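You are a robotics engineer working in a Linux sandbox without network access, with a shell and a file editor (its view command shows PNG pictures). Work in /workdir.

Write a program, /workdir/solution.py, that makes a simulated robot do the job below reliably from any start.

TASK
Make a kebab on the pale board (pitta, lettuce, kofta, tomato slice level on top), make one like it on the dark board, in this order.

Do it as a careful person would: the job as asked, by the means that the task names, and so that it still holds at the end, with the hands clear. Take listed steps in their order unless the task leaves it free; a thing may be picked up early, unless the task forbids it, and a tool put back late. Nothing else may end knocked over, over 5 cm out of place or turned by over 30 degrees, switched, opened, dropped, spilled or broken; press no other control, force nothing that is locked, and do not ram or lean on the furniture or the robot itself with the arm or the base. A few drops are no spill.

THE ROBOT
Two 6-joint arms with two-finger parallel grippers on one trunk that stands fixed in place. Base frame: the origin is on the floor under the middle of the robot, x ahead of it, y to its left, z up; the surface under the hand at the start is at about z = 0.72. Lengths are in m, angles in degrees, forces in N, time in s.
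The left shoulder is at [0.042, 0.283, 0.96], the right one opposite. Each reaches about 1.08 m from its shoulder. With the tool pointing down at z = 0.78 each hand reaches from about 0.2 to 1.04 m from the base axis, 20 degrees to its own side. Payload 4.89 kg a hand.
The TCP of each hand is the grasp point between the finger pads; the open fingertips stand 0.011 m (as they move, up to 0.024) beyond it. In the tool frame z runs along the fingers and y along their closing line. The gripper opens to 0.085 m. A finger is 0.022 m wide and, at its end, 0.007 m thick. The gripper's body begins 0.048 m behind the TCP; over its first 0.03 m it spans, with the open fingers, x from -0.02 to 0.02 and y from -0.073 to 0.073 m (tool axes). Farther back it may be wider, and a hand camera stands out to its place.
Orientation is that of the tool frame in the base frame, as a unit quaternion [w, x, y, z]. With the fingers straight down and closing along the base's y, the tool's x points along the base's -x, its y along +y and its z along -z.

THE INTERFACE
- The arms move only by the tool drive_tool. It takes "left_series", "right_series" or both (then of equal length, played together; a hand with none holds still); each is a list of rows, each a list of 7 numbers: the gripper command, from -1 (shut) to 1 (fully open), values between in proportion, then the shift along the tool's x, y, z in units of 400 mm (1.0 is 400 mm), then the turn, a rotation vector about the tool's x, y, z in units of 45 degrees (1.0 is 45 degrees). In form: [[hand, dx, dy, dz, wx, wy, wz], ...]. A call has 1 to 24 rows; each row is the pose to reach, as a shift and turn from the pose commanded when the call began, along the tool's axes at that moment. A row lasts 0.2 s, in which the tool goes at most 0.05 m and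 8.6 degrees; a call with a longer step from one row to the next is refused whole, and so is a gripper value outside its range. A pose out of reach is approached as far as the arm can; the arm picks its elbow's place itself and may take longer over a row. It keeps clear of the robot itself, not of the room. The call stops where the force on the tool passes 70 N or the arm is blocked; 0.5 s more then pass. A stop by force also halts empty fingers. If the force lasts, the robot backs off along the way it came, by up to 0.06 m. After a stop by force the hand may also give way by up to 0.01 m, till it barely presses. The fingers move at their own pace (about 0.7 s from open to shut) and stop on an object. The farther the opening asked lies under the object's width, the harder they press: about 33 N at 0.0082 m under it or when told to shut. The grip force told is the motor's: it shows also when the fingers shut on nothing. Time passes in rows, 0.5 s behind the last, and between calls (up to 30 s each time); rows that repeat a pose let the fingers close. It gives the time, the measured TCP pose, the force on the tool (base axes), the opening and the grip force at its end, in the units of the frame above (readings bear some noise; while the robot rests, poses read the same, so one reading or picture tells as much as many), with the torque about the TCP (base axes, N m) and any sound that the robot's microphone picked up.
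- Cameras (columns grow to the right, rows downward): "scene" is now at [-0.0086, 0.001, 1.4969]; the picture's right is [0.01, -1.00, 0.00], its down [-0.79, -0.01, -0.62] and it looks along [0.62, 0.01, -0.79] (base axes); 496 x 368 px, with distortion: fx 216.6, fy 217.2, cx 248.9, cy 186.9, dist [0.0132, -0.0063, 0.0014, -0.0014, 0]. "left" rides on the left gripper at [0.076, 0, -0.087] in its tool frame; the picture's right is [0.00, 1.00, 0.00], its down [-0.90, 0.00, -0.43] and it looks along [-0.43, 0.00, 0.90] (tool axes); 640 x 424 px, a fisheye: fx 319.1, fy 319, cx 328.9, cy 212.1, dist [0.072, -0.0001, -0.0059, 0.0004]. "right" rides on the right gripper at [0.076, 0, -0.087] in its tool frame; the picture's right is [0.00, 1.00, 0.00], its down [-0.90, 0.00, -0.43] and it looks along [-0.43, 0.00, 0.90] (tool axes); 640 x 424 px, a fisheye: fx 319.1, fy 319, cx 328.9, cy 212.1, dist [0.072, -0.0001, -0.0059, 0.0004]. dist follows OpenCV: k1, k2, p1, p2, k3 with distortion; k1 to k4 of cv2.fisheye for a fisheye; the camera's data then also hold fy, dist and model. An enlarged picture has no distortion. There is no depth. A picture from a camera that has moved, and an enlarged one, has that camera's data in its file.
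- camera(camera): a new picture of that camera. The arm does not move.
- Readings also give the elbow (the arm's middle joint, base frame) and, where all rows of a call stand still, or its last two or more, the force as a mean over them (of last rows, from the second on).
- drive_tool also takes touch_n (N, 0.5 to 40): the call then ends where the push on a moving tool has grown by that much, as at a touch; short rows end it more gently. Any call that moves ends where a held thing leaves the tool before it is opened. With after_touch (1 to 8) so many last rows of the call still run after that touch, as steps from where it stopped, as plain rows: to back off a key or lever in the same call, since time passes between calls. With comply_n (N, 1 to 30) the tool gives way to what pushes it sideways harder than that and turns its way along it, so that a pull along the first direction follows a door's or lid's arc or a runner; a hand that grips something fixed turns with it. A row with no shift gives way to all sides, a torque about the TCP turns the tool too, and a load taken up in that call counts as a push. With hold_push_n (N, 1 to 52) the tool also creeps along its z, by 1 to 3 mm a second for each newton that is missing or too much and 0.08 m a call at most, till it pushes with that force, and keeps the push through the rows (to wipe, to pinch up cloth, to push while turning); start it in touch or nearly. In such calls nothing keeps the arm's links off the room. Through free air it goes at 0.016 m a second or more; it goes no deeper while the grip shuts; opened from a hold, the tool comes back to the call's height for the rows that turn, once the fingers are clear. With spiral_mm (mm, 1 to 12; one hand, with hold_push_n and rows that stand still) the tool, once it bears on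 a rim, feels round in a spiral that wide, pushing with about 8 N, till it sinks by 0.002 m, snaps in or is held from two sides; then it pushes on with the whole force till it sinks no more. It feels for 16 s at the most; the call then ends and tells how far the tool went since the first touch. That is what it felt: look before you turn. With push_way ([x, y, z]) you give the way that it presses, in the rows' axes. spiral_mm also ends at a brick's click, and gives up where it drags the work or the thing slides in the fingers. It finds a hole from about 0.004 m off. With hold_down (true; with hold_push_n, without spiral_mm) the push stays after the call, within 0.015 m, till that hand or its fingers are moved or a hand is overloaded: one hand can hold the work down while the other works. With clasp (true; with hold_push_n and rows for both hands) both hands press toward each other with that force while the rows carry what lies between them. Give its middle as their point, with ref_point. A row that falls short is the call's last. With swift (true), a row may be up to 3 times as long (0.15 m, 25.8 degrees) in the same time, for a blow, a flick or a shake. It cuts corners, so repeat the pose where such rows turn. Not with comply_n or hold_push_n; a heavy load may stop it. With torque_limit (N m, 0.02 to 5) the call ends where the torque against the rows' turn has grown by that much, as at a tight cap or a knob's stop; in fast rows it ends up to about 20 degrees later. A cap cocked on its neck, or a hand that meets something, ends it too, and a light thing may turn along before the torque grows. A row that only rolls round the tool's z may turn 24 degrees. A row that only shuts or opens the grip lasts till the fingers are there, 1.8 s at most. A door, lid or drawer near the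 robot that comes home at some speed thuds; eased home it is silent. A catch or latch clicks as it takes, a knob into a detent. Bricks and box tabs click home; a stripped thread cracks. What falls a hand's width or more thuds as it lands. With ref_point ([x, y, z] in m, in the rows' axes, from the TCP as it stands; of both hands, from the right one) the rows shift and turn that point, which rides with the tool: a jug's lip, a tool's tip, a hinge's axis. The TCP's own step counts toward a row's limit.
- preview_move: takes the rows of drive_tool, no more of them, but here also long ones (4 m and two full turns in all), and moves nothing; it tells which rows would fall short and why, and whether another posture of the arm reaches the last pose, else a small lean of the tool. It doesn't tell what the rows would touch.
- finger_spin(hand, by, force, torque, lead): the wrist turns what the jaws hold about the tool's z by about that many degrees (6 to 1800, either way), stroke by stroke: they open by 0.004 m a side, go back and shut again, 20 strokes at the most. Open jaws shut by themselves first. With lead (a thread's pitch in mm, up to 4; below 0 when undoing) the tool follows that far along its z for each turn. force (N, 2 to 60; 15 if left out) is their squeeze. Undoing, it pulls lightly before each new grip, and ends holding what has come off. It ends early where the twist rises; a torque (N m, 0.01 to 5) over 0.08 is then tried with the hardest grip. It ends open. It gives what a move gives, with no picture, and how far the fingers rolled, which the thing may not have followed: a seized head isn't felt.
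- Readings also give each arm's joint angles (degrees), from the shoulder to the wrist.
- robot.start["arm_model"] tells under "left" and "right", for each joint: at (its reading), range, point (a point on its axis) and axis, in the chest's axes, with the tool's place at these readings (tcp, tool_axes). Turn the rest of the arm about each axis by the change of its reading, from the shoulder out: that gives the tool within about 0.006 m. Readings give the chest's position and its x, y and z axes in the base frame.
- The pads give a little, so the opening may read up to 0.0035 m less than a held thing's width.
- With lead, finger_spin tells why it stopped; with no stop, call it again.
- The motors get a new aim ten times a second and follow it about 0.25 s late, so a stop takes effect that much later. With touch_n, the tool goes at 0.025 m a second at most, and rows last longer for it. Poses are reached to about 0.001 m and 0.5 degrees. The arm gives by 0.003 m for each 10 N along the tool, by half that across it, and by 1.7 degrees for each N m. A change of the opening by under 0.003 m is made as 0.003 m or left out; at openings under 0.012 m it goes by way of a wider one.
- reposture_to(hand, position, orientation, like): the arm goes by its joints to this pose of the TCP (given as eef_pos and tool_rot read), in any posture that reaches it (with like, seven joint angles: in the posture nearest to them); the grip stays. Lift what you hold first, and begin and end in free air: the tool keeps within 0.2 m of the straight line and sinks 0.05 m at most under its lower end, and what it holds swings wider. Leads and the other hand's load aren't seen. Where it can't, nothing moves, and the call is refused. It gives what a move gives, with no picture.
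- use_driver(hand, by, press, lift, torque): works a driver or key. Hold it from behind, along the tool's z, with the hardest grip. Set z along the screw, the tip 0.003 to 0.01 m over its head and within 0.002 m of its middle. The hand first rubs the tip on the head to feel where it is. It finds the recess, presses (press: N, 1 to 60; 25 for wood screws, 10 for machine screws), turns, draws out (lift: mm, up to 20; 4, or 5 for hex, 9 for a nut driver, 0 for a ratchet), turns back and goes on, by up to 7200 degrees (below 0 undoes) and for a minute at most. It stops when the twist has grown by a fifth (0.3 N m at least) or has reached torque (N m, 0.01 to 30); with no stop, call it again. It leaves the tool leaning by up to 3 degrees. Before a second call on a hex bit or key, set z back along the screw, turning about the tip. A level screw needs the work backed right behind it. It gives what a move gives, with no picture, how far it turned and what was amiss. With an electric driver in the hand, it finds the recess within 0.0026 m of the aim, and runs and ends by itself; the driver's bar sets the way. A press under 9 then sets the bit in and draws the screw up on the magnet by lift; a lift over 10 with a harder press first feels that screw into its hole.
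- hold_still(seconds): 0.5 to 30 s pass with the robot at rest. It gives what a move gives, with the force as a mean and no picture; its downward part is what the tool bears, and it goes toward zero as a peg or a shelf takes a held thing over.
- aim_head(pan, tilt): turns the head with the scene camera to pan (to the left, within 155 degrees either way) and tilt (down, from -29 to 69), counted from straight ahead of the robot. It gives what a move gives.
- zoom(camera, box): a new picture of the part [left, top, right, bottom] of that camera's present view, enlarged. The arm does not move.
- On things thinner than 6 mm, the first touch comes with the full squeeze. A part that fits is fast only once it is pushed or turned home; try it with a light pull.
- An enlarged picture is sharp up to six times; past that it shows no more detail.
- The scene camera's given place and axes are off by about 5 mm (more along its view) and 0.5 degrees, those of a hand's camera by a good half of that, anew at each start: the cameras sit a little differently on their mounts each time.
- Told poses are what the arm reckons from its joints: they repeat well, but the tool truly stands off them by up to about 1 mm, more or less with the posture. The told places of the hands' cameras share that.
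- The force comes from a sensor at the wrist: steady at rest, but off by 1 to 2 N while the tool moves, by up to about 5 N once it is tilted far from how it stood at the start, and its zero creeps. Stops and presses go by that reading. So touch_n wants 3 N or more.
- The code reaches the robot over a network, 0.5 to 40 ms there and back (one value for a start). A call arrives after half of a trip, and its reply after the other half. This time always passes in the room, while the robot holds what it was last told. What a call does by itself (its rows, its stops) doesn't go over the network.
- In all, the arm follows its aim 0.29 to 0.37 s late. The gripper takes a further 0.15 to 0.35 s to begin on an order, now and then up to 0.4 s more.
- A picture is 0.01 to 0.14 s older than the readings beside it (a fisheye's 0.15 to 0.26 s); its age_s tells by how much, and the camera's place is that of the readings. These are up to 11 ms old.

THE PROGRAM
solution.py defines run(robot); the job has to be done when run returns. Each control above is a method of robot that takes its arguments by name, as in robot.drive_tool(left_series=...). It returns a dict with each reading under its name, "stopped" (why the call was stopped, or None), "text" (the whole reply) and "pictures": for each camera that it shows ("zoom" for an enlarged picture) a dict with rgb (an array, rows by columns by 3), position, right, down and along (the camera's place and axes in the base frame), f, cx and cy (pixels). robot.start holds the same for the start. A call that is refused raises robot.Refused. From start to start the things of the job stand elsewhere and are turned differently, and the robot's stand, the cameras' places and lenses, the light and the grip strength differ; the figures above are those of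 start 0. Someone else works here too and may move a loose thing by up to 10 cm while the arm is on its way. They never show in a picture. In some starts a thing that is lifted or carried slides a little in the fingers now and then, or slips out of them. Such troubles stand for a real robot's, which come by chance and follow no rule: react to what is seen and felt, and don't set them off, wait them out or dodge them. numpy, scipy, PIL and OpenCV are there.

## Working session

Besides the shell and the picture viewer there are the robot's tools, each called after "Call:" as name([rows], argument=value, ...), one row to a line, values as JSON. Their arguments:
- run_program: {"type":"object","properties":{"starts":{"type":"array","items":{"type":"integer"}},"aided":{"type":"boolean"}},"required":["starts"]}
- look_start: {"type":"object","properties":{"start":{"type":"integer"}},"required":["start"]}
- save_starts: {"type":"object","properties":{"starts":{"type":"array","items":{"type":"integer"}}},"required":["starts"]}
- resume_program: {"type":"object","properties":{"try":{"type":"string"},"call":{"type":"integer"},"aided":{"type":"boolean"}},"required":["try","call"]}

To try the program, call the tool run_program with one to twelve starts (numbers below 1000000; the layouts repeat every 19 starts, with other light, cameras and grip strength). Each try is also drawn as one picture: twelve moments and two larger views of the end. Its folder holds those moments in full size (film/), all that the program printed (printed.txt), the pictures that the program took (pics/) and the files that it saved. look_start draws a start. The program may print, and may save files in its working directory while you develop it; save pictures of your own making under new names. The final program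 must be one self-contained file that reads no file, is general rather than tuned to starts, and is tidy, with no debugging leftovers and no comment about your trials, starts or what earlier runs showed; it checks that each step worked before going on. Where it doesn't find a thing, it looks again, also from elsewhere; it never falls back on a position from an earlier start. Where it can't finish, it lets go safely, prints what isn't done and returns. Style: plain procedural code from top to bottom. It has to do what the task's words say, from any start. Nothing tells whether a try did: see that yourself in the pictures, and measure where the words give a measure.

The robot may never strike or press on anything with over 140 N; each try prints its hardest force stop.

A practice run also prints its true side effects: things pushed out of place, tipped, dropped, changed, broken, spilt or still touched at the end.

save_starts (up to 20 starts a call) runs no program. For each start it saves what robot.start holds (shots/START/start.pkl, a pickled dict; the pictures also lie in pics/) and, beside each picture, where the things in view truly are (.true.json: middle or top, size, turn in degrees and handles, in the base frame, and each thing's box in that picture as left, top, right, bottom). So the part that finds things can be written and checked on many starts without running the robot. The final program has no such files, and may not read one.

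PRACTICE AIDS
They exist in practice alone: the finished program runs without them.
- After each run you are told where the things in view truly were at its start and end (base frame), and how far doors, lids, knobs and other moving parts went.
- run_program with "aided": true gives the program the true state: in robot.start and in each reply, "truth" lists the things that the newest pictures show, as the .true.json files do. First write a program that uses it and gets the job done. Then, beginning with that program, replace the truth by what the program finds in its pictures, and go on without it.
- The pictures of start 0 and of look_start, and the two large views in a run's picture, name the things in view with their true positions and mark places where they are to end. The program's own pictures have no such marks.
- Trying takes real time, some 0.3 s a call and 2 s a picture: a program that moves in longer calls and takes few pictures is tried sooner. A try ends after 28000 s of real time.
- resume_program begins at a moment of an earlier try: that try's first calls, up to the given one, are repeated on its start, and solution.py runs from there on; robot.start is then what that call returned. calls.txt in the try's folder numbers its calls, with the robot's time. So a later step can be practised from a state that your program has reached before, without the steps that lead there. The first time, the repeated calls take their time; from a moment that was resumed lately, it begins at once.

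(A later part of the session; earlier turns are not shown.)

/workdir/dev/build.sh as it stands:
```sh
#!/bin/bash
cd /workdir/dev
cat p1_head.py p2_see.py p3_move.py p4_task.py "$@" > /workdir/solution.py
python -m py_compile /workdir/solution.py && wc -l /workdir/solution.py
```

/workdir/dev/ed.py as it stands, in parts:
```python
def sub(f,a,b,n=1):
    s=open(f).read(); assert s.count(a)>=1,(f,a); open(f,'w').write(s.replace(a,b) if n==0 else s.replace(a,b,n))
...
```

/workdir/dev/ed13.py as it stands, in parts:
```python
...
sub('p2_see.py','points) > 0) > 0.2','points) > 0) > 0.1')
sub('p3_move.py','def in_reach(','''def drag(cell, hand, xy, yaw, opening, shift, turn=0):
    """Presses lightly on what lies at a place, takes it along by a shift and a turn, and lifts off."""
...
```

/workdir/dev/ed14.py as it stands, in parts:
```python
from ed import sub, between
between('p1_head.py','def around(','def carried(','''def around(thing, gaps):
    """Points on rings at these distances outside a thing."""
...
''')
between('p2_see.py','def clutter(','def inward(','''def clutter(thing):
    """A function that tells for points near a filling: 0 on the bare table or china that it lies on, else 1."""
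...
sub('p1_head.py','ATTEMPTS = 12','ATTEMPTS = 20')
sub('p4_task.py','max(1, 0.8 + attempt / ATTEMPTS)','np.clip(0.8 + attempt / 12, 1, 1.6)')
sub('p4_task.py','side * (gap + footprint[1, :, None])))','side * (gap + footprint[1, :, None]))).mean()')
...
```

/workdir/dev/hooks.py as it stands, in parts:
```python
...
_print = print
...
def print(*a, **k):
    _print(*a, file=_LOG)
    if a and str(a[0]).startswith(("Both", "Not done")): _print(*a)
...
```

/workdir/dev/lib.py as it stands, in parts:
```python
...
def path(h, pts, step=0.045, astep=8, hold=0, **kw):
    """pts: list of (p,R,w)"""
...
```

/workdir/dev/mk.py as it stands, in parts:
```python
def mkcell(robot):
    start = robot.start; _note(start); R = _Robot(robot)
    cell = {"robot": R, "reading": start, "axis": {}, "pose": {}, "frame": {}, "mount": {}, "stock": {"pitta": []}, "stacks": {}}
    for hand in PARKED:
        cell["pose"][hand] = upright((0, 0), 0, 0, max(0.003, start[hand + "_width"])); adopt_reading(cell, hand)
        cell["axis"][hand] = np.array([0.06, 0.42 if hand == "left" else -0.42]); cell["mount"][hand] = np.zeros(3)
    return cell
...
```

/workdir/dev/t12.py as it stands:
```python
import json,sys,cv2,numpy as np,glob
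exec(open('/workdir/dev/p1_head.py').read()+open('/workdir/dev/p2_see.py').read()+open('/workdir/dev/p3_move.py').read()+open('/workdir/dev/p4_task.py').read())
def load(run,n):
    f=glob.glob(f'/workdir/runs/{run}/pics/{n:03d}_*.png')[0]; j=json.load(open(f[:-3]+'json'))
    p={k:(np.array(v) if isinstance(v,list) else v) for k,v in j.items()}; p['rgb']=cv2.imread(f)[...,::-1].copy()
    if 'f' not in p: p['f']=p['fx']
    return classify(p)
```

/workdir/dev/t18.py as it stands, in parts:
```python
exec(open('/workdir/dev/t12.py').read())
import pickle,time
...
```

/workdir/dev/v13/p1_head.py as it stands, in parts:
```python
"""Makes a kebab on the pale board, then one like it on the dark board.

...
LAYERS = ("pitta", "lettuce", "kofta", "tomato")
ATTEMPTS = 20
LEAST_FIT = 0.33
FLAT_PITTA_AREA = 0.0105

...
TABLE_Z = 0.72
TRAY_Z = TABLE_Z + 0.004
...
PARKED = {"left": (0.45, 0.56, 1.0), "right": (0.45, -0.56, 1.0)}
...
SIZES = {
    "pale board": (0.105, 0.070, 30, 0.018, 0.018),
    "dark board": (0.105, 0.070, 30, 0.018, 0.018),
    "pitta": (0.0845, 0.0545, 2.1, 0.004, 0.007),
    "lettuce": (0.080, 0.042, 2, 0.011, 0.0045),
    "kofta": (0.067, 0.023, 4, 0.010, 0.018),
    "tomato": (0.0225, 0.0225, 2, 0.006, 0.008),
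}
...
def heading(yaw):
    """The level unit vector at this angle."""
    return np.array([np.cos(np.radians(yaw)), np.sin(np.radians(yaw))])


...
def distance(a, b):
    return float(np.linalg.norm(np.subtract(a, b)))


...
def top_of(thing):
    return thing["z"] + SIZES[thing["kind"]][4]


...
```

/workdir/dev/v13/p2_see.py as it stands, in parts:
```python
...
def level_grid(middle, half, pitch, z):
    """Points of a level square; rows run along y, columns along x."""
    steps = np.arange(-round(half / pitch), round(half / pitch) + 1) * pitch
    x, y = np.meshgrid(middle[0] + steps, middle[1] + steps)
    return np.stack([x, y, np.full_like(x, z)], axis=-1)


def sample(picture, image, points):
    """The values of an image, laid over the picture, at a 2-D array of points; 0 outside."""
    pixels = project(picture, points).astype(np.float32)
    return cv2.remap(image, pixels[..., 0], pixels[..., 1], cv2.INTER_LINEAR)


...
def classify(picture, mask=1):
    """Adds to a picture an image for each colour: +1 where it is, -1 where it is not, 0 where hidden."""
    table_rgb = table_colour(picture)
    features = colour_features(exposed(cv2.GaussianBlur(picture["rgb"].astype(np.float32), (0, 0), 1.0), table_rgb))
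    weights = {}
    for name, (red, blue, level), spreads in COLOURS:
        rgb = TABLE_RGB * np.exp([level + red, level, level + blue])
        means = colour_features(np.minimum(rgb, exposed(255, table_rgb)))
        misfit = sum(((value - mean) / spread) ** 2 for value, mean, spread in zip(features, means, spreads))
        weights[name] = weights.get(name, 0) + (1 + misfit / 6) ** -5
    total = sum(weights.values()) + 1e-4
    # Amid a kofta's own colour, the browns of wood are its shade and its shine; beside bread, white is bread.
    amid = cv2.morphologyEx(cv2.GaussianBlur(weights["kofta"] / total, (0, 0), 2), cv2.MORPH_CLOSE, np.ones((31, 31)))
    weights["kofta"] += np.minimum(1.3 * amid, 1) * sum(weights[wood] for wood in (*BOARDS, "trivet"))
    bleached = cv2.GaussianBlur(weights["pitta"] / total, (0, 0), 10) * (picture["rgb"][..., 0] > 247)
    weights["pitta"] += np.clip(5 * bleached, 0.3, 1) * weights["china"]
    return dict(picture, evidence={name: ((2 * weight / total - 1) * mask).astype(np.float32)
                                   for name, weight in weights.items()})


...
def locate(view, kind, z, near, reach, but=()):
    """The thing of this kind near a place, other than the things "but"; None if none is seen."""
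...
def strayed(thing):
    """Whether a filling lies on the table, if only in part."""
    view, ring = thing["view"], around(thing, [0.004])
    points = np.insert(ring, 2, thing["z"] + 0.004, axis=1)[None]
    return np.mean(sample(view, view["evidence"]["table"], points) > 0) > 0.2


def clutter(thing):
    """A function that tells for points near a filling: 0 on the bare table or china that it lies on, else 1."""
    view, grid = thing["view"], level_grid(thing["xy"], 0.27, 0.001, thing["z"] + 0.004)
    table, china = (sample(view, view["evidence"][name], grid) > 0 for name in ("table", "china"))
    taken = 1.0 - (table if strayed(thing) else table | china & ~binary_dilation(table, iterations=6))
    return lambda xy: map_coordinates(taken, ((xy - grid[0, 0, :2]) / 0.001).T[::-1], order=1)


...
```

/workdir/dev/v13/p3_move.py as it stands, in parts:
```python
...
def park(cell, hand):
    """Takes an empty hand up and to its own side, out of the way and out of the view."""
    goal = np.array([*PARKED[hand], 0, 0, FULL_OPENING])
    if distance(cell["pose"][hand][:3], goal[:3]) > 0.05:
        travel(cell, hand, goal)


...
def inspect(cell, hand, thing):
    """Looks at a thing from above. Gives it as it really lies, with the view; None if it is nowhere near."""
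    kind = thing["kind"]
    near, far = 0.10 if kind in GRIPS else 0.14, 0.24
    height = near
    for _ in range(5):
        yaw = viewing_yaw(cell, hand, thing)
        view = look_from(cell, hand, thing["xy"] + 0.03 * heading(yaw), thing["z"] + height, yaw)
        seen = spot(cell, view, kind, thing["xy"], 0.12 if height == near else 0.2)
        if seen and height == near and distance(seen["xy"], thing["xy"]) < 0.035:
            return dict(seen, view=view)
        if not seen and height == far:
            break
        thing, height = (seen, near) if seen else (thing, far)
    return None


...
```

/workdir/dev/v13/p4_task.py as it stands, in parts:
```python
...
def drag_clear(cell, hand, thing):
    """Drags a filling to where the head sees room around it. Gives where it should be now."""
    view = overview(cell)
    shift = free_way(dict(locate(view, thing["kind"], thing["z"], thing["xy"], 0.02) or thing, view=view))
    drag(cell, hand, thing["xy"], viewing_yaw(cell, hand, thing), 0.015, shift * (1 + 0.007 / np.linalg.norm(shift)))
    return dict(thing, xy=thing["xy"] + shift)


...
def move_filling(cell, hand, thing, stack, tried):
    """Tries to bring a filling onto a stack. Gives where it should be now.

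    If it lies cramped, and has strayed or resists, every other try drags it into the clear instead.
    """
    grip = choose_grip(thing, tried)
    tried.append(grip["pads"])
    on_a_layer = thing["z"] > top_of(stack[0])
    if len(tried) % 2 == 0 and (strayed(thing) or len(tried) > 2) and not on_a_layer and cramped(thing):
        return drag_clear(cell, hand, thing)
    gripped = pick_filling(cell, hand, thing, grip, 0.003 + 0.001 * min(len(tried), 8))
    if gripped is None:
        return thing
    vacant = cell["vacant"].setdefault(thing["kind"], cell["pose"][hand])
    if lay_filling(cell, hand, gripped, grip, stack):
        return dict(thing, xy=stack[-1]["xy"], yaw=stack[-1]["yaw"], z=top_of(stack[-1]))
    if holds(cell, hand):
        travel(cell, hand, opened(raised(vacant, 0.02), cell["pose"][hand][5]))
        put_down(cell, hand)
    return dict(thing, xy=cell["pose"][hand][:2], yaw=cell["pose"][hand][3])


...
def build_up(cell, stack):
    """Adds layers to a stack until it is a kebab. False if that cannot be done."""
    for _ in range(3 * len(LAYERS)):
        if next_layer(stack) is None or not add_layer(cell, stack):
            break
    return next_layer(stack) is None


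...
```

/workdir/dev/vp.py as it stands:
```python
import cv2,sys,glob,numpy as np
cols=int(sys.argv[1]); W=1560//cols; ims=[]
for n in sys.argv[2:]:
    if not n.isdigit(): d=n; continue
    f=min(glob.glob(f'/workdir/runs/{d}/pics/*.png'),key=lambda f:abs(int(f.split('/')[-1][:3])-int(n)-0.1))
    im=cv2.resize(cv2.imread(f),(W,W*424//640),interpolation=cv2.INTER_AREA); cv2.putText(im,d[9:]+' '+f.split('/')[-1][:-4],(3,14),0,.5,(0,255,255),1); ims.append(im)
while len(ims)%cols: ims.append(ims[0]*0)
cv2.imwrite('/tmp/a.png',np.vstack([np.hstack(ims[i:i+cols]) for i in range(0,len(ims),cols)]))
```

View /tmp/a.png

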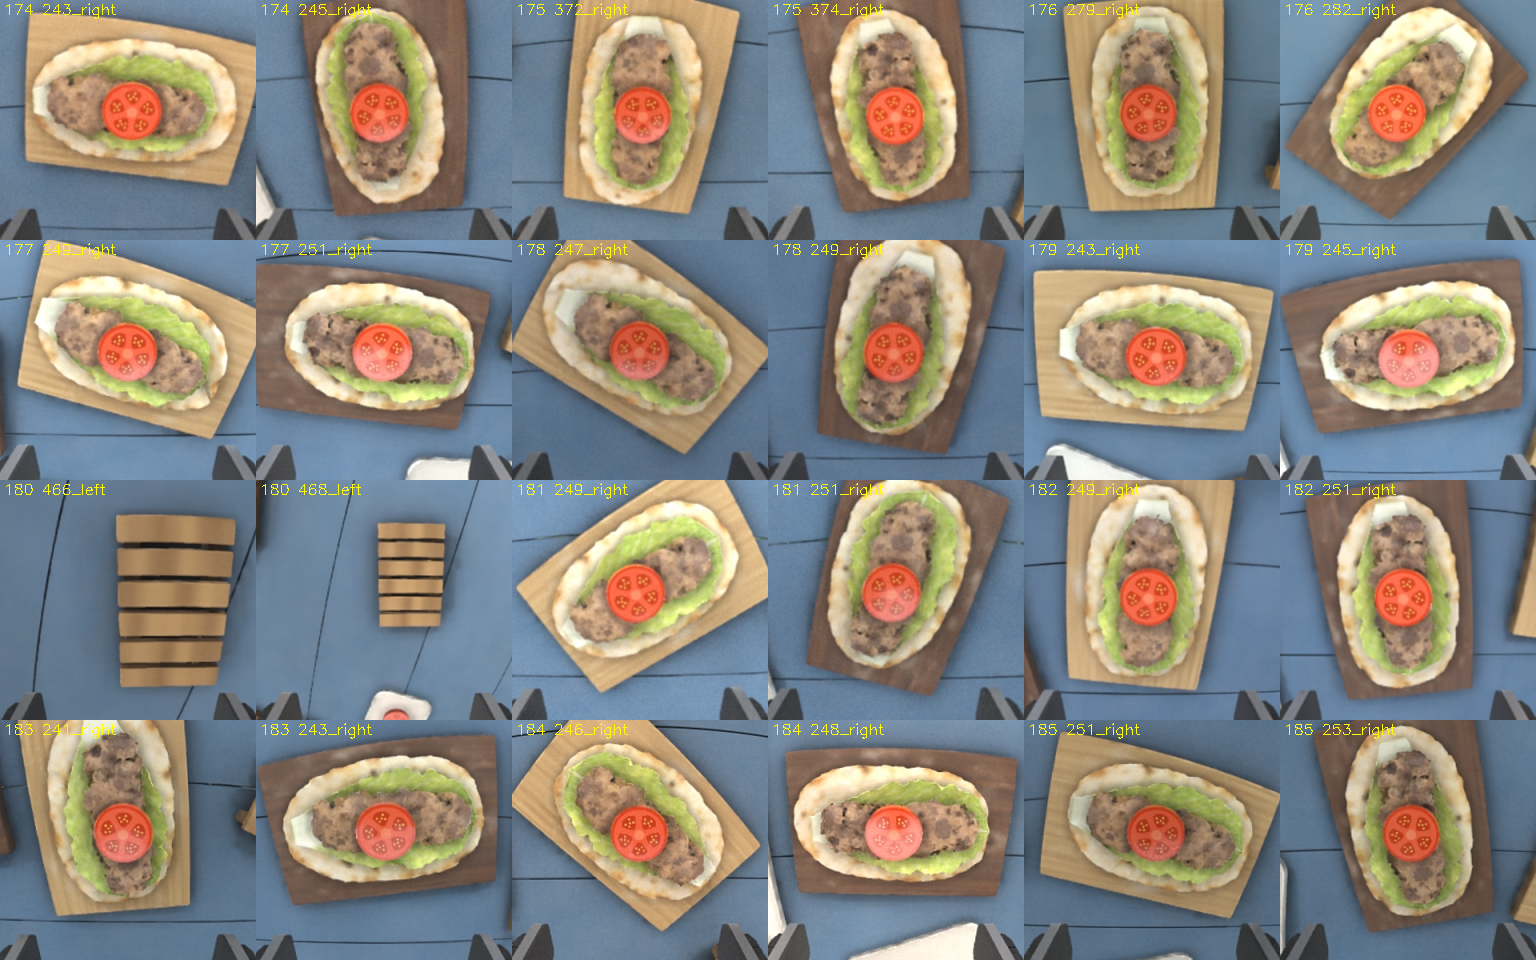

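View /tmp/b.png

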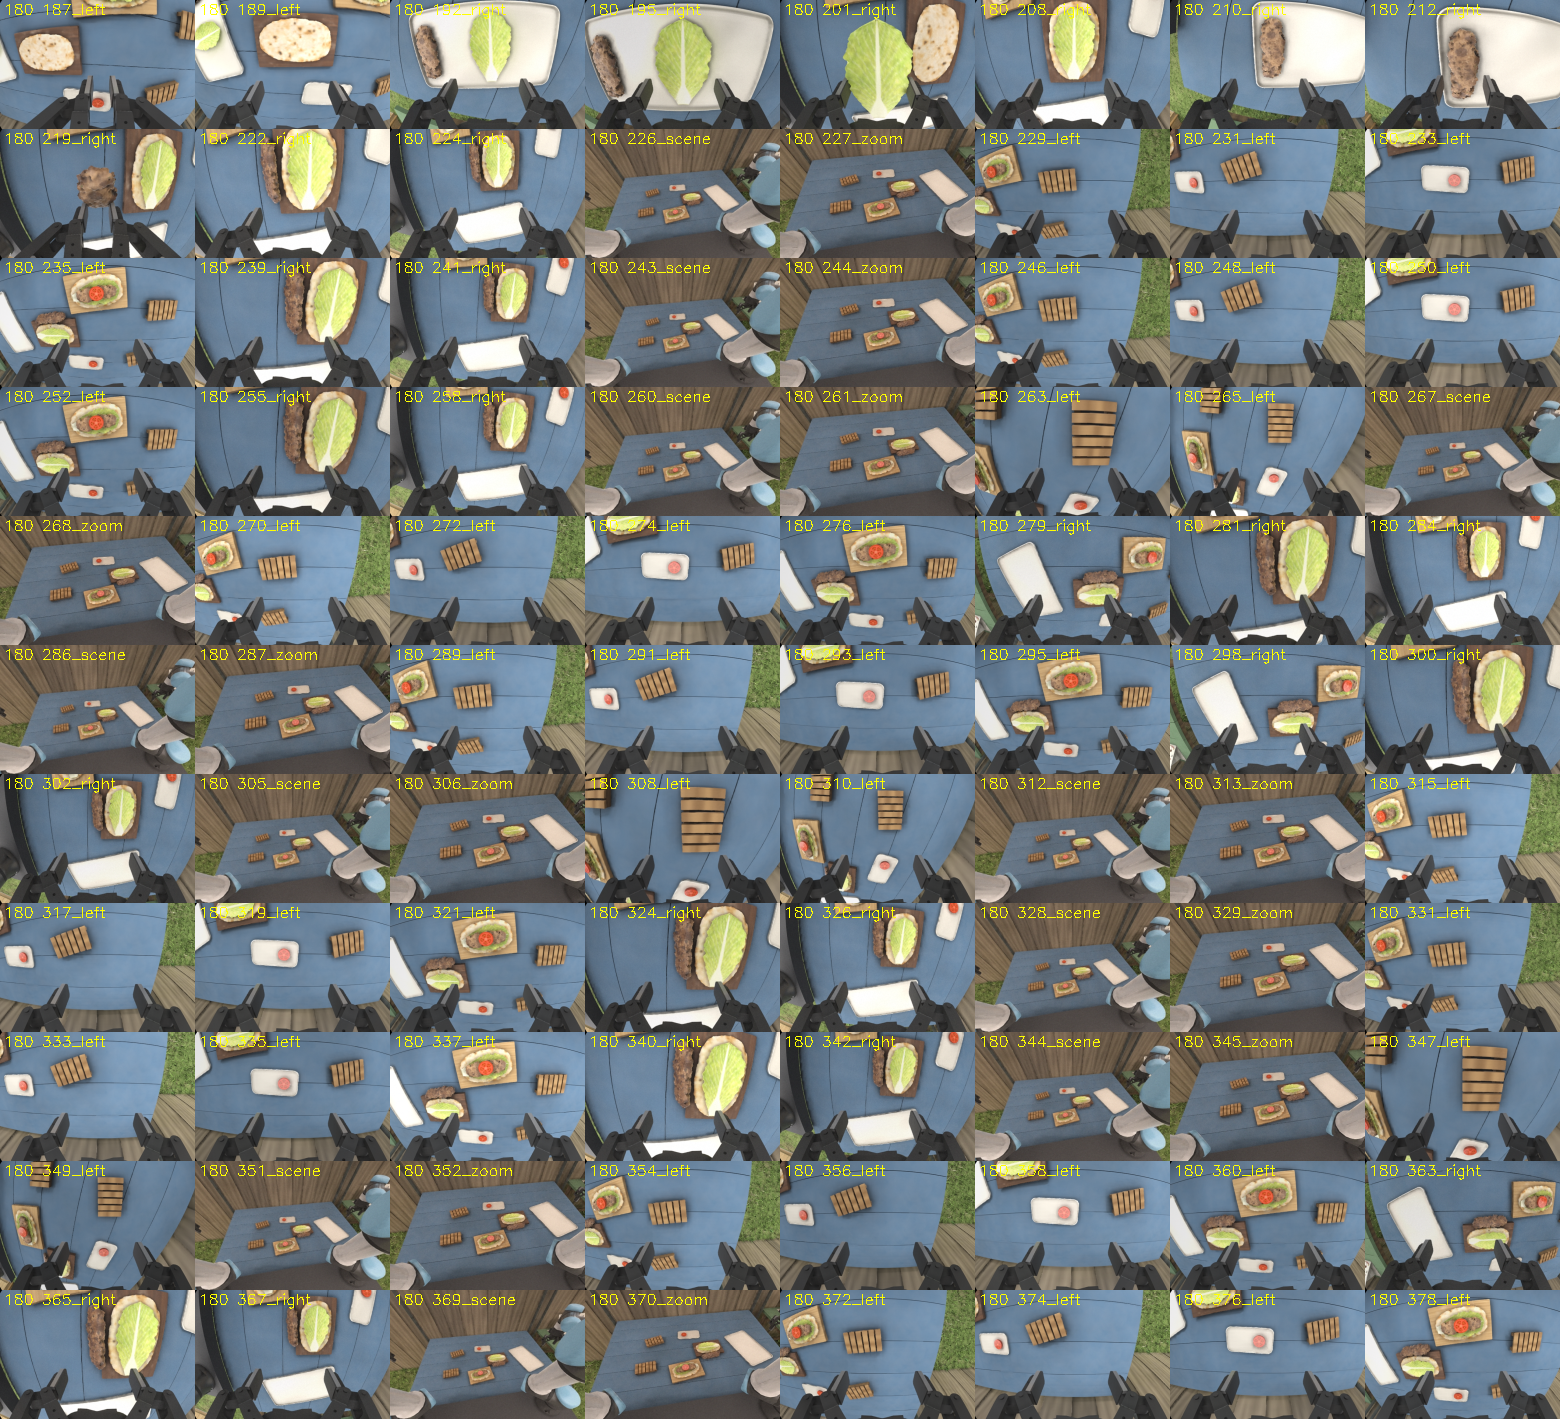

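```bash
cd /workdir/dev; cat > t20.py <<'E'
exec(open('/workdir/dev/t12.py').read())
LEAST_FIT=-1
ims=[]
for n in (222,224,239,241,279,281):
    v=load('124_start180',n)
    for z in (TRAY_Z,TRAY_Z+0.012):
        t=locate(v,'kofta',z,np.array([0.486,-0.206]),0.06); print(n,z,t['xy'].round(3),t['yaw'],round(t['fit'],2))
    g=level_grid(np.array([0.5,-0.206]),0.12,0.0008,0.742)
    a=sample(v,v['rgb'],g)[...,::-1]; 
    e=[np.repeat(((sample(v,v['evidence'][k],g)+1)*127).astype(np.uint8)[...,None],3,2) for k in ('kofta','dark board','table')]
    ims.append(np.vstack([a]+e))
cv2.imwrite('/tmp/a.png',cv2.resize(np.hstack(ims),None,fx=0.85,fy=0.85,interpolation=cv2.INTER_AREA))
E
python t20.py
```

```text
222 0.724 [ 0.497 -0.207] 100.0 0.27
222 0.736 [ 0.501 -0.203] 99.0 0.23
224 0.724 [ 0.495 -0.207] 99.0 0.25
224 0.736 [ 0.496 -0.203] 96.0 0.24
239 0.724 [ 0.487 -0.21 ] 105.0 0.27
239 0.736 [ 0.484 -0.203] 109.0 0.23
241 0.724 [ 0.476 -0.21 ] 95.0 0.3
241 0.736 [ 0.476 -0.211] 95.0 0.28
279 0.724 [ 0.491 -0.204] 92.0 0.34
279 0.736 [ 0.486 -0.211] 93.0 0.32
281 0.724 [ 0.488 -0.21 ] 107.0 0.27
281 0.736 [ 0.486 -0.203] 113.0 0.24
```

View /tmp/a.png

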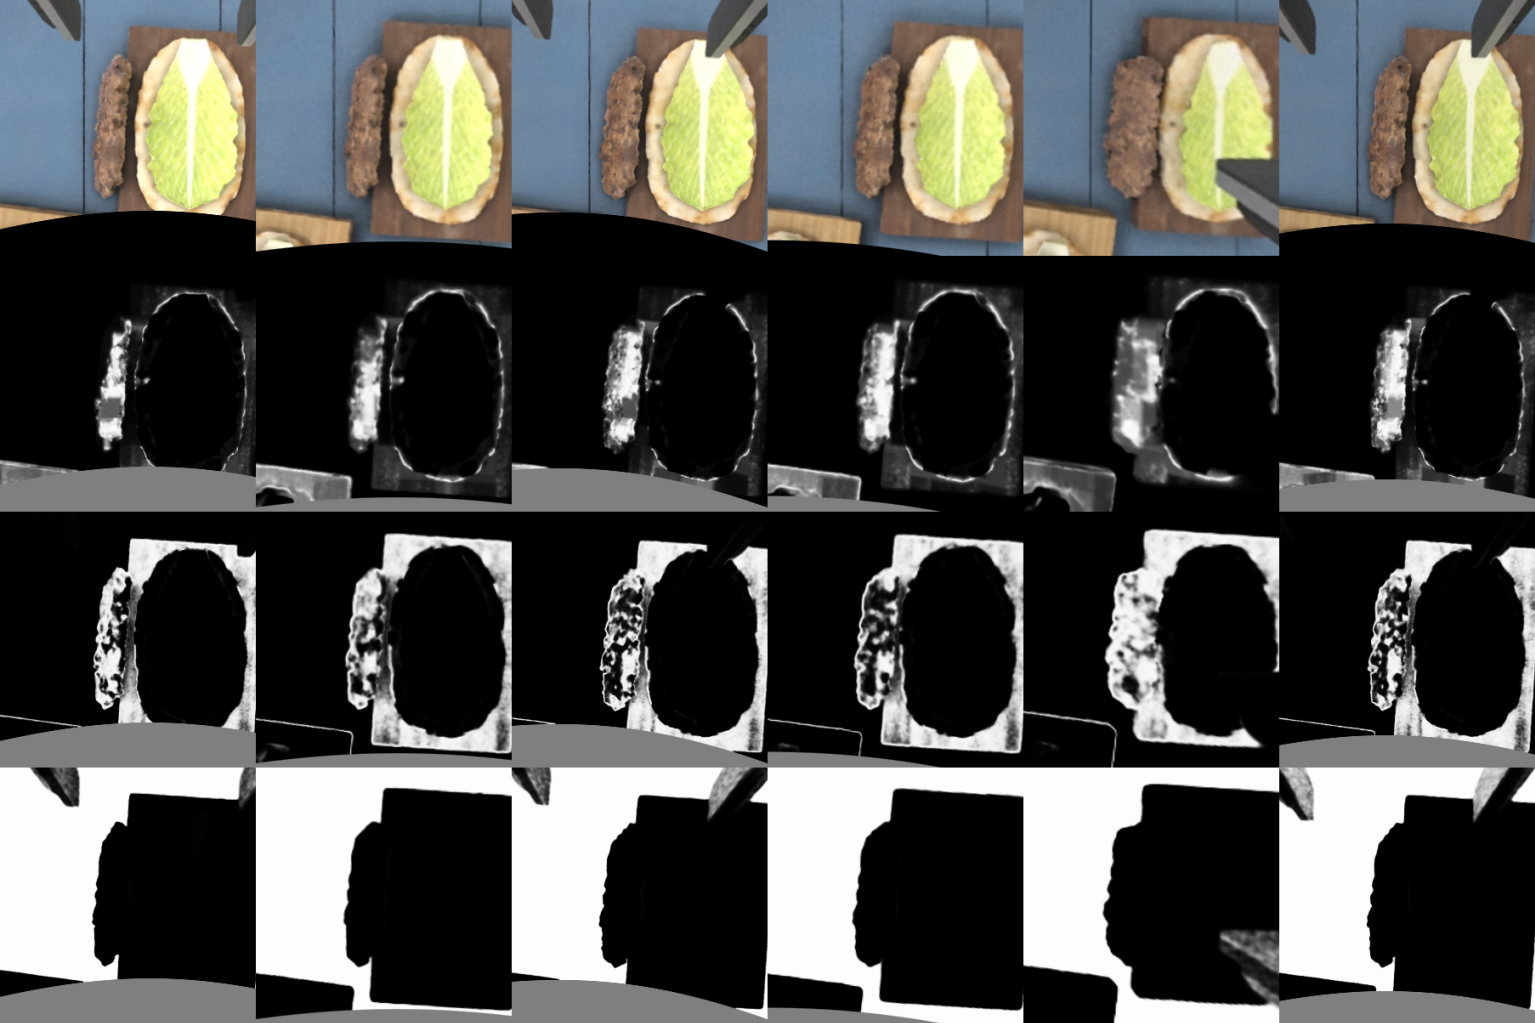

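```bash
cd /workdir/dev; cat > t21.py <<'E'
exec(open('/workdir/dev/t12.py').read())
from multiprocessing import Pool
LEAST_FIT=-1
for w in (0.012,0.014,0.016):
    SIZES[f'k{w}']=(0.065,w,4,0.018,0.018)
for n in (222,224,239,241,255,258,279,281,235,276,227,244):
    v=load('124_start180',n); o=[]
    for w in (0.012,0.014,0.016):
        v['evidence'][f'k{w}']=v['evidence']['kofta']
        t=locate(v,f'k{w}',TRAY_Z,np.array([0.486,-0.206]),0.06); o.append(f"{t['xy'].round(3)} {t['yaw']:.0f} {t['fit']:.2f} {strayed(dict(t,view=v))}")
    print(n,' | '.join(o))
def f(a):
    d,n=a; v=load(d,n); v['evidence']['k0.014']=v['evidence']['kofta']
    p,al=v['position'],v['along']; near=(p+al*(TABLE_Z-p[2])/al[2])[:2]
    if al[2]>-0.6: return None
    flat=locate(v,'kofta',TRAY_Z,near,0.2)
    but=[flat] if flat['fit']>0.33 else []
    if but:
        f2=locate(v,'kofta',TRAY_Z,near,0.2,but)
        if f2['fit']>0.33: but.append(f2)
    t=locate(v,'k0.014',TRAY_Z,near,0.2,but)
    return round(t['fit'],2),d,n,t['xy'].round(3).tolist(),bool(strayed(dict(t,view=v)))
jobs=[(d.split('/')[-1],int(x.split('/')[-1][:3])) for d in sorted(glob.glob('/workdir/runs/124_*')+glob.glob('/workdir/runs/120_start17*')) for x in sorted(glob.glob(d+'/pics/*_[lr]*.png'))[2::3]]
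with Pool(4) as p: R=[r for r in p.map(f,jobs) if r]
print(len(R))
for r in sorted(R,reverse=True)[:40]: print(r)
E
time timeout 300 python t21.py
```

```text
222 [ 0.487 -0.207] 96 0.45 False | [ 0.486 -0.207] 96 0.40 False | [ 0.491 -0.207] 104 0.36 False
224 [ 0.485 -0.206] 96 0.48 False | [ 0.485 -0.207] 96 0.46 False | [ 0.484 -0.208] 95 0.39 False
239 [ 0.486 -0.204] 97 0.44 False | [ 0.485 -0.205] 96 0.47 False | [ 0.484 -0.206] 95 0.45 True
241 [ 0.486 -0.206] 96 0.51 False | [ 0.484 -0.206] 95 0.52 False | [ 0.483 -0.207] 95 0.50 False
255 [ 0.487 -0.208] 97 0.46 False | [ 0.485 -0.208] 96 0.48 False | [ 0.483 -0.207] 95 0.47 True
258 [ 0.486 -0.207] 96 0.49 False | [ 0.484 -0.207] 95 0.49 False | [ 0.482 -0.207] 95 0.47 True
279 [ 0.493 -0.204] 107 0.30 False | [ 0.492 -0.205] 107 0.33 False | [ 0.491 -0.205] 105 0.34 False
281 [ 0.486 -0.205] 96 0.49 False | [ 0.485 -0.206] 96 0.51 False | [ 0.484 -0.207] 95 0.46 False
235 [ 0.491 -0.204] 97 0.39 False | [ 0.489 -0.203] 98 0.42 False | [ 0.486 -0.202] 99 0.45 False
276 [ 0.487 -0.201] 102 0.40 False | [ 0.486 -0.202] 100 0.44 False | [ 0.486 -0.203] 98 0.46 False
227 [ 0.489 -0.202] 102 0.32 False | [ 0.488 -0.201] 101 0.33 False | [ 0.488 -0.2  ] 99 0.31 False
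244 [ 0.493 -0.208] 96 0.28 False | [ 0.49  -0.204] 99 0.28 False | [ 0.489 -0.205] 97 0.27 False
242
(0.49, '120_start171', 177, [0.56, 0.116], True)
(0.46, '124_start180', 302, [0.484, -0.208], False)
(0.42, '124_start180', 438, [0.484, -0.208], False)
(0.42, '124_start177', 182, [0.508, -0.291], False)
(0.41, '124_start181', 212, [0.615, -0.301], False)
(0.4, '124_start185', 222, [0.584, -0.168], False)
(0.4, '124_start174', 70, [0.495, -0.511], False)
(0.39, '124_start183', 215, [0.699, -0.085], True)
(0.39, '124_start181', 185, [0.568, 0.117], True)
(0.39, '124_start176', 251, [0.565, -0.186], True)
(0.38, '120_start173', 120, [0.546, 0.242], True)
(0.38, '120_start173', 107, [0.506, 0.46], True)
(0.38, '120_start170', 64, [0.458, 0.091], True)
(0.37, '124_start185', 120, [0.637, 0.133], True)
(0.37, '124_start182', 224, [0.427, -0.212], False)
(0.36, '124_start182', 213, [0.405, -0.263], False)
(0.36, '124_start174', 116, [0.555, 0.008], True)
(0.36, '120_start172', 210, [0.439, 0.131], True)
(0.36, '120_start172', 159, [0.407, 0.151], True)
(0.35, '124_start184', 67, [0.721, 0.349], True)
(0.35, '124_start178', 66, [0.522, 0.299], True)
(0.35, '124_start177', 65, [0.558, 0.241], False)
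(0.35, '120_start173', 225, [0.57, -0.024], False)
(0.35, '120_start170', 208, [0.496, -0.029], True)
(0.34, '124_start182', 78, [0.492, -0.321], False)
(0.34, '124_start181', 66, [0.546, 0.278], True)
(0.34, '124_start180', 431, [0.677, 0.186], True)
(0.34, '124_start178', 122, [0.516, 0.176], True)
(0.33, '124_start180', 422, [0.676, 0.185], False)
(0.33, '124_start180', 347, [0.678, 0.183], True)
(0.33, '124_start179', 131, [0.706, 0.257], True)
(0.33, '120_start172', 76, [0.473, -0.347], False)
(0.32, '124_start184', 220, [0.454, -0.027], False)
(0.32, '124_start183', 116, [0.658, 0.091], False)
(0.32, '124_start180', 219, [0.424, -0.228], True)
(0.32, '124_start180', 70, [0.507, -0.51], False)
(0.32, '124_start178', 182, [0.493, 0.136], True)
(0.31, '124_start185', 211, [0.549, 0.127], False)
(0.31, '124_start184', 93, [0.715, 0.314], False)
(0.31, '124_start177', 210, [0.59, 0.107], True)
real	0m33.629s
user	1m1.602s
sys	0m0.529s
```

```bash
cd /workdir/dev; cat > t22.py <<'E'
exec(open('/workdir/dev/t12.py').read())
from multiprocessing import Pool
LEAST_FIT=-1
SIZES['k']=(0.065,0.013,4,0.018,0.018)
def f(a):
    d,x=a; n=int(x.split('/')[-1][:3]); j=json.load(open(x[:-3]+'json'))
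    if not 0.90<j['position'][2]<0.97: return None
    v=load(d,n); v['evidence']['k']=v['evidence']['kofta']
    fwd=np.array([j['right'][1],-j['right'][0]])*-1
    near=np.array(j['position'][:2])-0.106*fwd
    flat=locate(v,'kofta',TRAY_Z,near,0.12)
    if flat['fit']>0.33: return None
    t=locate(v,'k',TRAY_Z,near,0.07)
    return round(t['fit'],2),d,n,t['xy'].round(3).tolist(),round(distance(t['xy'],near),3),bool(strayed(dict(t,kind='kofta',view=v)))
jobs=[(d.split('/')[-1],x) for d in sorted(glob.glob('/workdir/runs/124_*')+glob.glob('/workdir/runs/120_*')+glob.glob('/workdir/runs/117_*')) for x in sorted(glob.glob(d+'/pics/*_[lr]*.png'))[2:]]
with Pool(4) as p: R=[r for r in p.map(f,jobs,chunksize=8) if r]
print(len(R))
for r in sorted(R,reverse=True)[:45]: print(r)
E
time timeout 400 python t22.py
```

```text
554
(0.51, '124_start180', 340, [0.486, -0.205], 0.062, True)
(0.5, '124_start180', 381, [0.486, -0.206], 0.059, True)
(0.5, '124_start180', 300, [0.486, -0.205], 0.053, True)
(0.5, '124_start180', 281, [0.485, -0.205], 0.054, True)
(0.48, '124_start180', 459, [0.486, -0.207], 0.06, True)
(0.48, '124_start180', 406, [0.486, -0.206], 0.052, True)
(0.48, '124_start180', 324, [0.486, -0.207], 0.058, True)
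(0.48, '124_start180', 255, [0.486, -0.207], 0.06, True)
(0.47, '124_start180', 436, [0.485, -0.206], 0.061, True)
(0.47, '124_start180', 365, [0.486, -0.207], 0.051, True)
(0.45, '124_start180', 239, [0.486, -0.205], 0.06, True)
(0.45, '117_start128', 216, [0.519, -0.016], 0.077, True)
(0.43, '124_start180', 222, [0.487, -0.207], 0.08, True)
(0.42, '117_start131', 189, [0.509, -0.137], 0.069, True)
(0.41, '117_start134', 284, [0.484, -0.118], 0.047, True)
(0.39, '124_start185', 222, [0.584, -0.167], 0.029, True)
(0.38, '124_start180', 420, [0.676, 0.183], 0.068, True)
(0.38, '117_start132', 203, [0.471, -0.175], 0.078, True)
(0.37, '120_start165', 221, [0.461, -0.027], 0.039, True)
(0.37, '117_start135', 175, [0.729, -0.038], 0.072, True)
(0.36, '120_start171', 257, [0.482, -0.208], 0.013, False)
(0.35, '120_start164', 217, [0.424, -0.133], 0.027, True)
(0.35, '117_start140', 302, [0.561, 0.015], 0.056, True)
(0.34, '117_start126', 213, [0.5, -0.111], 0.058, True)
(0.33, '117_start134', 251, [0.495, 0.039], 0.06, True)
(0.33, '117_start129', 284, [0.567, -0.092], 0.059, True)
(0.32, '124_start184', 220, [0.453, -0.024], 0.025, True)
(0.32, '120_start172', 251, [0.5, -0.113], 0.031, True)
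(0.32, '120_start172', 235, [0.519, -0.19], 0.049, True)
(0.32, '120_start169', 64, [0.691, 0.081], 0.051, True)
(0.32, '120_start166', 98, [0.726, 0.176], 0.021, False)
(0.31, '124_start175', 79, [0.613, 0.131], 0.086, True)
(0.31, '120_start173', 225, [0.556, -0.01], 0.027, True)
(0.3, '124_start183', 97, [0.647, -0.042], 0.009, False)
(0.3, '124_start181', 89, [0.659, 0.192], 0.061, True)
(0.3, '124_start180', 219, [0.425, -0.228], 0.041, True)
(0.3, '120_start162', 238, [0.663, -0.284], 0.09, False)
(0.3, '117_start126', 105, [0.658, -0.04], 0.016, False)
(0.29, '124_start180', 347, [0.681, 0.171], 0.039, True)
(0.29, '120_start162', 90, [0.667, 0.188], 0.056, True)
(0.29, '117_start140', 293, [0.651, -0.335], 0.067, False)
(0.29, '117_start135', 87, [0.364, 0.184], 0.005, False)
(0.28, '124_start183', 62, [0.664, 0.089], 0.069, True)
(0.28, '124_start180', 443, [0.683, 0.163], 0.032, True)
(0.28, '120_start168', 90, [0.646, 0.138], 0.067, True)
real	1m34.419s
user	2m52.488s
sys	0m12.692s
```

```bash
cd /workdir/dev; python vp.py 3 117_start128 216 117_start131 189 117_start134 284 124_start185 222 124_start180 420 117_start132 203 120_start165 221 117_start135 175 120_start164 217
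```

```text
(no output)
```

View /tmp/a.png

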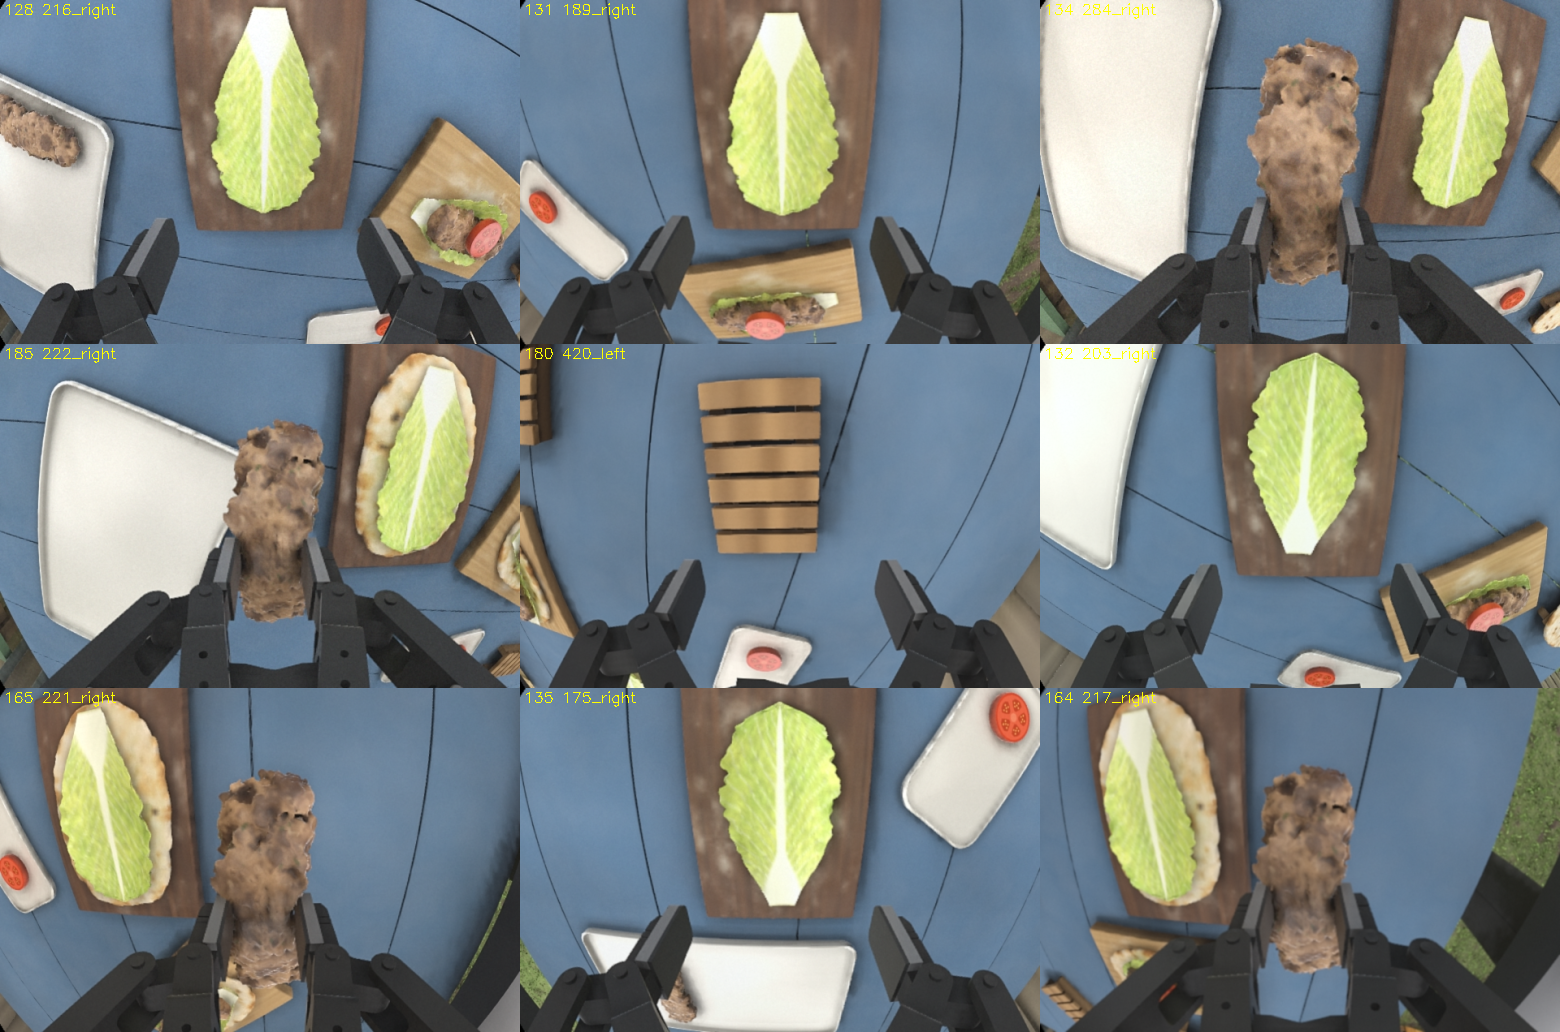

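```bash
cd /workdir/dev; python - <<'E'
from ed import *
sub('p1_head.py','''    "tomato": (0.0225,''','''    "tipped kofta": (0.065, 0.013, 4, 0.018, 0.036),
    "tomato": (0.0225,''')
sub('p1_head.py','LEAST_FIT = 0.33\n','LEAST_FIT, LEAST_TIPPED_FIT = 0.33, 0.42\n')
sub('p2_see.py','''    return dict(picture, evidence=''','''    weights["tipped kofta"] = weights["kofta"]
    return dict(picture, evidence=''')
sub('p2_see.py','''def clutter(thing):''','''def find_tipped_kofta(view, near):
    """A kofta that stands on its side on the table, as it may against a board, and so looks narrow; or None."""
    seen = locate(view, "tipped kofta", TRAY_Z, near, 0.06)
    if seen is None or seen["fit"] < LEAST_TIPPED_FIT:
        return None
    kofta = dict(seen, kind="kofta", view=view, tipped=True)
    return kofta if strayed(kofta) else None


def clutter(thing):''')
sub('p3_move.py','''        if seen and height == near and distance''','''        if not seen and height == near and kind == "kofta":
            seen = find_tipped_kofta(view, thing["xy"])
        if seen and height == near and distance''')
sub('p4_task.py','''    If it lies cramped, and has strayed or resists, every other try drags it into the clear instead.
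    """
''','''    If it lies cramped, and has strayed or resists, every other try drags it into the clear instead.
    Such a drag also lays a tipped one flat.
    """
    if "tipped" in thing:
        return drag_clear(cell, hand, thing)
''')
E
cat mk.py; cat e48.py; cat e48a.py; python - <<'E'
import glob,os
d='/workdir/runs/124_start180'
pics=sorted(os.path.basename(f) for f in glob.glob(d+'/pics/*.png'))[3:]
L=[l.split() for l in open(d+'/calls.txt')]
cams=[l for l in L if l[-1] in('camera','zoom')]
print(' '.join(f"{p[:3]}:{c[0]}" for p,c in zip(pics,cams))[:420])
E
```

```text
def mkcell(robot):
    start = robot.start; _note(start); R = _Robot(robot)
    cell = {"robot": R, "reading": start, "axis": {}, "pose": {}, "frame": {}, "mount": {}, "stock": {"pitta": []}, "stacks": {}}
    for hand in PARKED:
        cell["pose"][hand] = upright((0, 0), 0, 0, max(0.003, start[hand + "_width"])); adopt_reading(cell, hand)
        cell["axis"][hand] = np.array([0.06, 0.42 if hand == "left" else -0.42]); cell["mount"][hand] = np.zeros(3)
    return cell
def pit(cell, hand, xy):
    T = cell["robot"].camera(camera=hand)["truth"]; T = T["things"] if isinstance(T, dict) else T
    t = min([t for t in T if t["name"] == "warm pitta"], key=lambda t: distance(t["centre"][:2], xy), default=None)
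    return t and (t["centre"], t["top_z"])

def truth_things(robot, cell):
    T = {}
    def add(r):
        t = r["truth"]; t = t["things"] if isinstance(t, dict) else t
        for x in t: T[(x["name"], round(x["centre"][0], 2), round(x["centre"][1], 2))] = x
    add(robot.camera(camera="scene"))
    return list(T.values())
def as_thing(t, kind, z):
    return {"kind": kind, "xy": np.array(t["centre"][:2]), "yaw": t.get("yaw") or 0, "z": z, "fit": 1}
def truth_cell(robot, layers):
    cell = mkcell(robot); cell["vacant"] = {}
    T = truth_things(robot, cell)
    for b, n in zip(BOARDS, layers):
        board = as_thing([t for t in T if t["name"] == b][0], b, TABLE_Z); st = cell["stacks"][b] = [board]
        for kind in LAYERS[:n]:
            t = min([t for t in T if _K.get(t["name"]) == kind], key=lambda t: distance(t["centre"][:2], board["xy"]))
            st.append(dict(as_thing(t, kind, top_of(st[-1])), yaw=t.get("yaw") or board["yaw"]))
    for k in LAYERS: cell["stock"][k] = []
    return cell, T
def resume_filling(robot, layers, which, attempts):
    global ATTEMPTS
    ATTEMPTS = attempts
    cell, T = truth_cell(robot, layers); st = cell["stacks"][BOARDS[which]]; kind = next_layer(st); p = cell["pose"]["right"]
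    t = min([t for t in T if _K.get(t["name"]) == kind], key=lambda t: distance(t["centre"][:2], p[:2]))
    cell["stock"][kind] = [dict(as_thing(t, kind, TRAY_Z), yaw=t.get("yaw") or p[3])]
    _print(add_layer(cell, st))
def run(robot): resume_filling(robot, (2, 0), 0, 2)
004:3 005:4 007:6 010:8 027:22 062:50 064:52 068:55 070:57 078:63 080:65 087:71 094:77 097:79 099:81 106:87 113:93 116:95 118:97 125:103 132:109 136:112 138:114 154:128 187:157 189:159 192:162 195:164 201:170 208:176 210:178 212:180 219:186 222:189 224:191 226:193 227:194 229:196 231:198 233:200 235:202 239:205 241:207 243:209 244:210 246:212 248:214 250:216 252:218 255:221 258:223 260:225 261:226 263:228 265:230 267
```

```bash
cd /workdir/dev; cat > e52.py <<'E'
def run(robot):
    cell = mkcell(robot); cell["vacant"] = {}
    p = cell["pose"]["right"].copy()
    for k in LAYERS: cell["stock"][k] = []
    def th(kind, x, y, yaw, z): return {"kind": kind, "xy": np.array([x, y]), "yaw": yaw, "z": z, "fit": 1}
    a = [th("pale board", 0.387, -0.018, 98, TABLE_Z)]
    for kind in LAYERS: a.append(th(kind, 0.39, -0.017, 100, top_of(a[-1])))
    b = [th("dark board", 0.566, -0.202, -86, TABLE_Z)]
    for kind in LAYERS[:2]: b.append(th(kind, 0.563, -0.203, -88, top_of(b[-1])))
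    cell["stacks"] = {"pale board": a, "dark board": b}
    cell["stock"]["kofta"] = [th("kofta", *(p[:2] - 0.03 * heading(p[3])), p[3], TRAY_Z)]
    cell["stock"]["tomato"] = [th("tomato", 0.75, -0.041, 0, TRAY_Z)]
    _print(build_up(cell, b))
    for hand in PARKED: park(cell, hand)
E
./build.sh hooks.py mk.py e52.py
```

```text
1312 /workdir/solution.py
```

Call:
resume_program(try="runs/124_start180", call=191, aided=true)

```text
start 180: the program ran to its end; ended at 383 s after 61 calls; force stops 0; side effects: none; picture: runs/125_start180/film.png
truly, at the start (base frame, m): warm pitta middle [0.446, 0.241, 0.751]; warm pitta middle [0.7, 0.195, 0.751]; cos lettuce leaf middle [0.558, -0.493, 0.732], turned -73.0 degrees; cos lettuce leaf middle [0.653, -0.464, 0.732], turned -73.0 degrees; lamb kofta middle [0.412, -0.541, 0.734]; lamb kofta middle [0.481, -0.522, 0.733]; tomato slice middle [0.75, -0.041, 0.729]; tomato slice middle [0.744, -0.116, 0.729]; pale board middle [0.387, -0.019, 0.729], turned 98.0 degrees; dark board middle [0.566, -0.202, 0.729], turned -86.0 degrees; white fillings tray middle [0.537, -0.501, 0.726], turned -73.0 degrees; slatted trivet middle [0.7, 0.196, 0.734], turned -74.0 degrees; slatted trivet middle [0.446, 0.24, 0.734], turned -85.0 degrees; white tomato dish middle [0.747, -0.078, 0.724], turned -94.0 degrees
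truly, at the end (base frame, m): warm pitta middle [0.388, -0.014, 0.741]; warm pitta middle [0.563, -0.2, 0.741]; cos lettuce leaf middle [0.564, -0.205, 0.749], turned -88.0 degrees; cos lettuce leaf middle [0.392, -0.017, 0.75], turned -78.0 degrees; lamb kofta middle [0.565, -0.201, 0.755]; lamb kofta middle [0.392, -0.021, 0.756]; tomato slice middle [0.563, -0.202, 0.769]; tomato slice middle [0.39, -0.016, 0.769]; pale board middle [0.387, -0.018, 0.729], turned 98.0 degrees; dark board middle [0.566, -0.202, 0.729], turned -86.0 degrees; white fillings tray middle [0.537, -0.501, 0.726], turned -73.0 degrees; slatted trivet middle [0.446, 0.24, 0.734], turned -85.0 degrees
True
```

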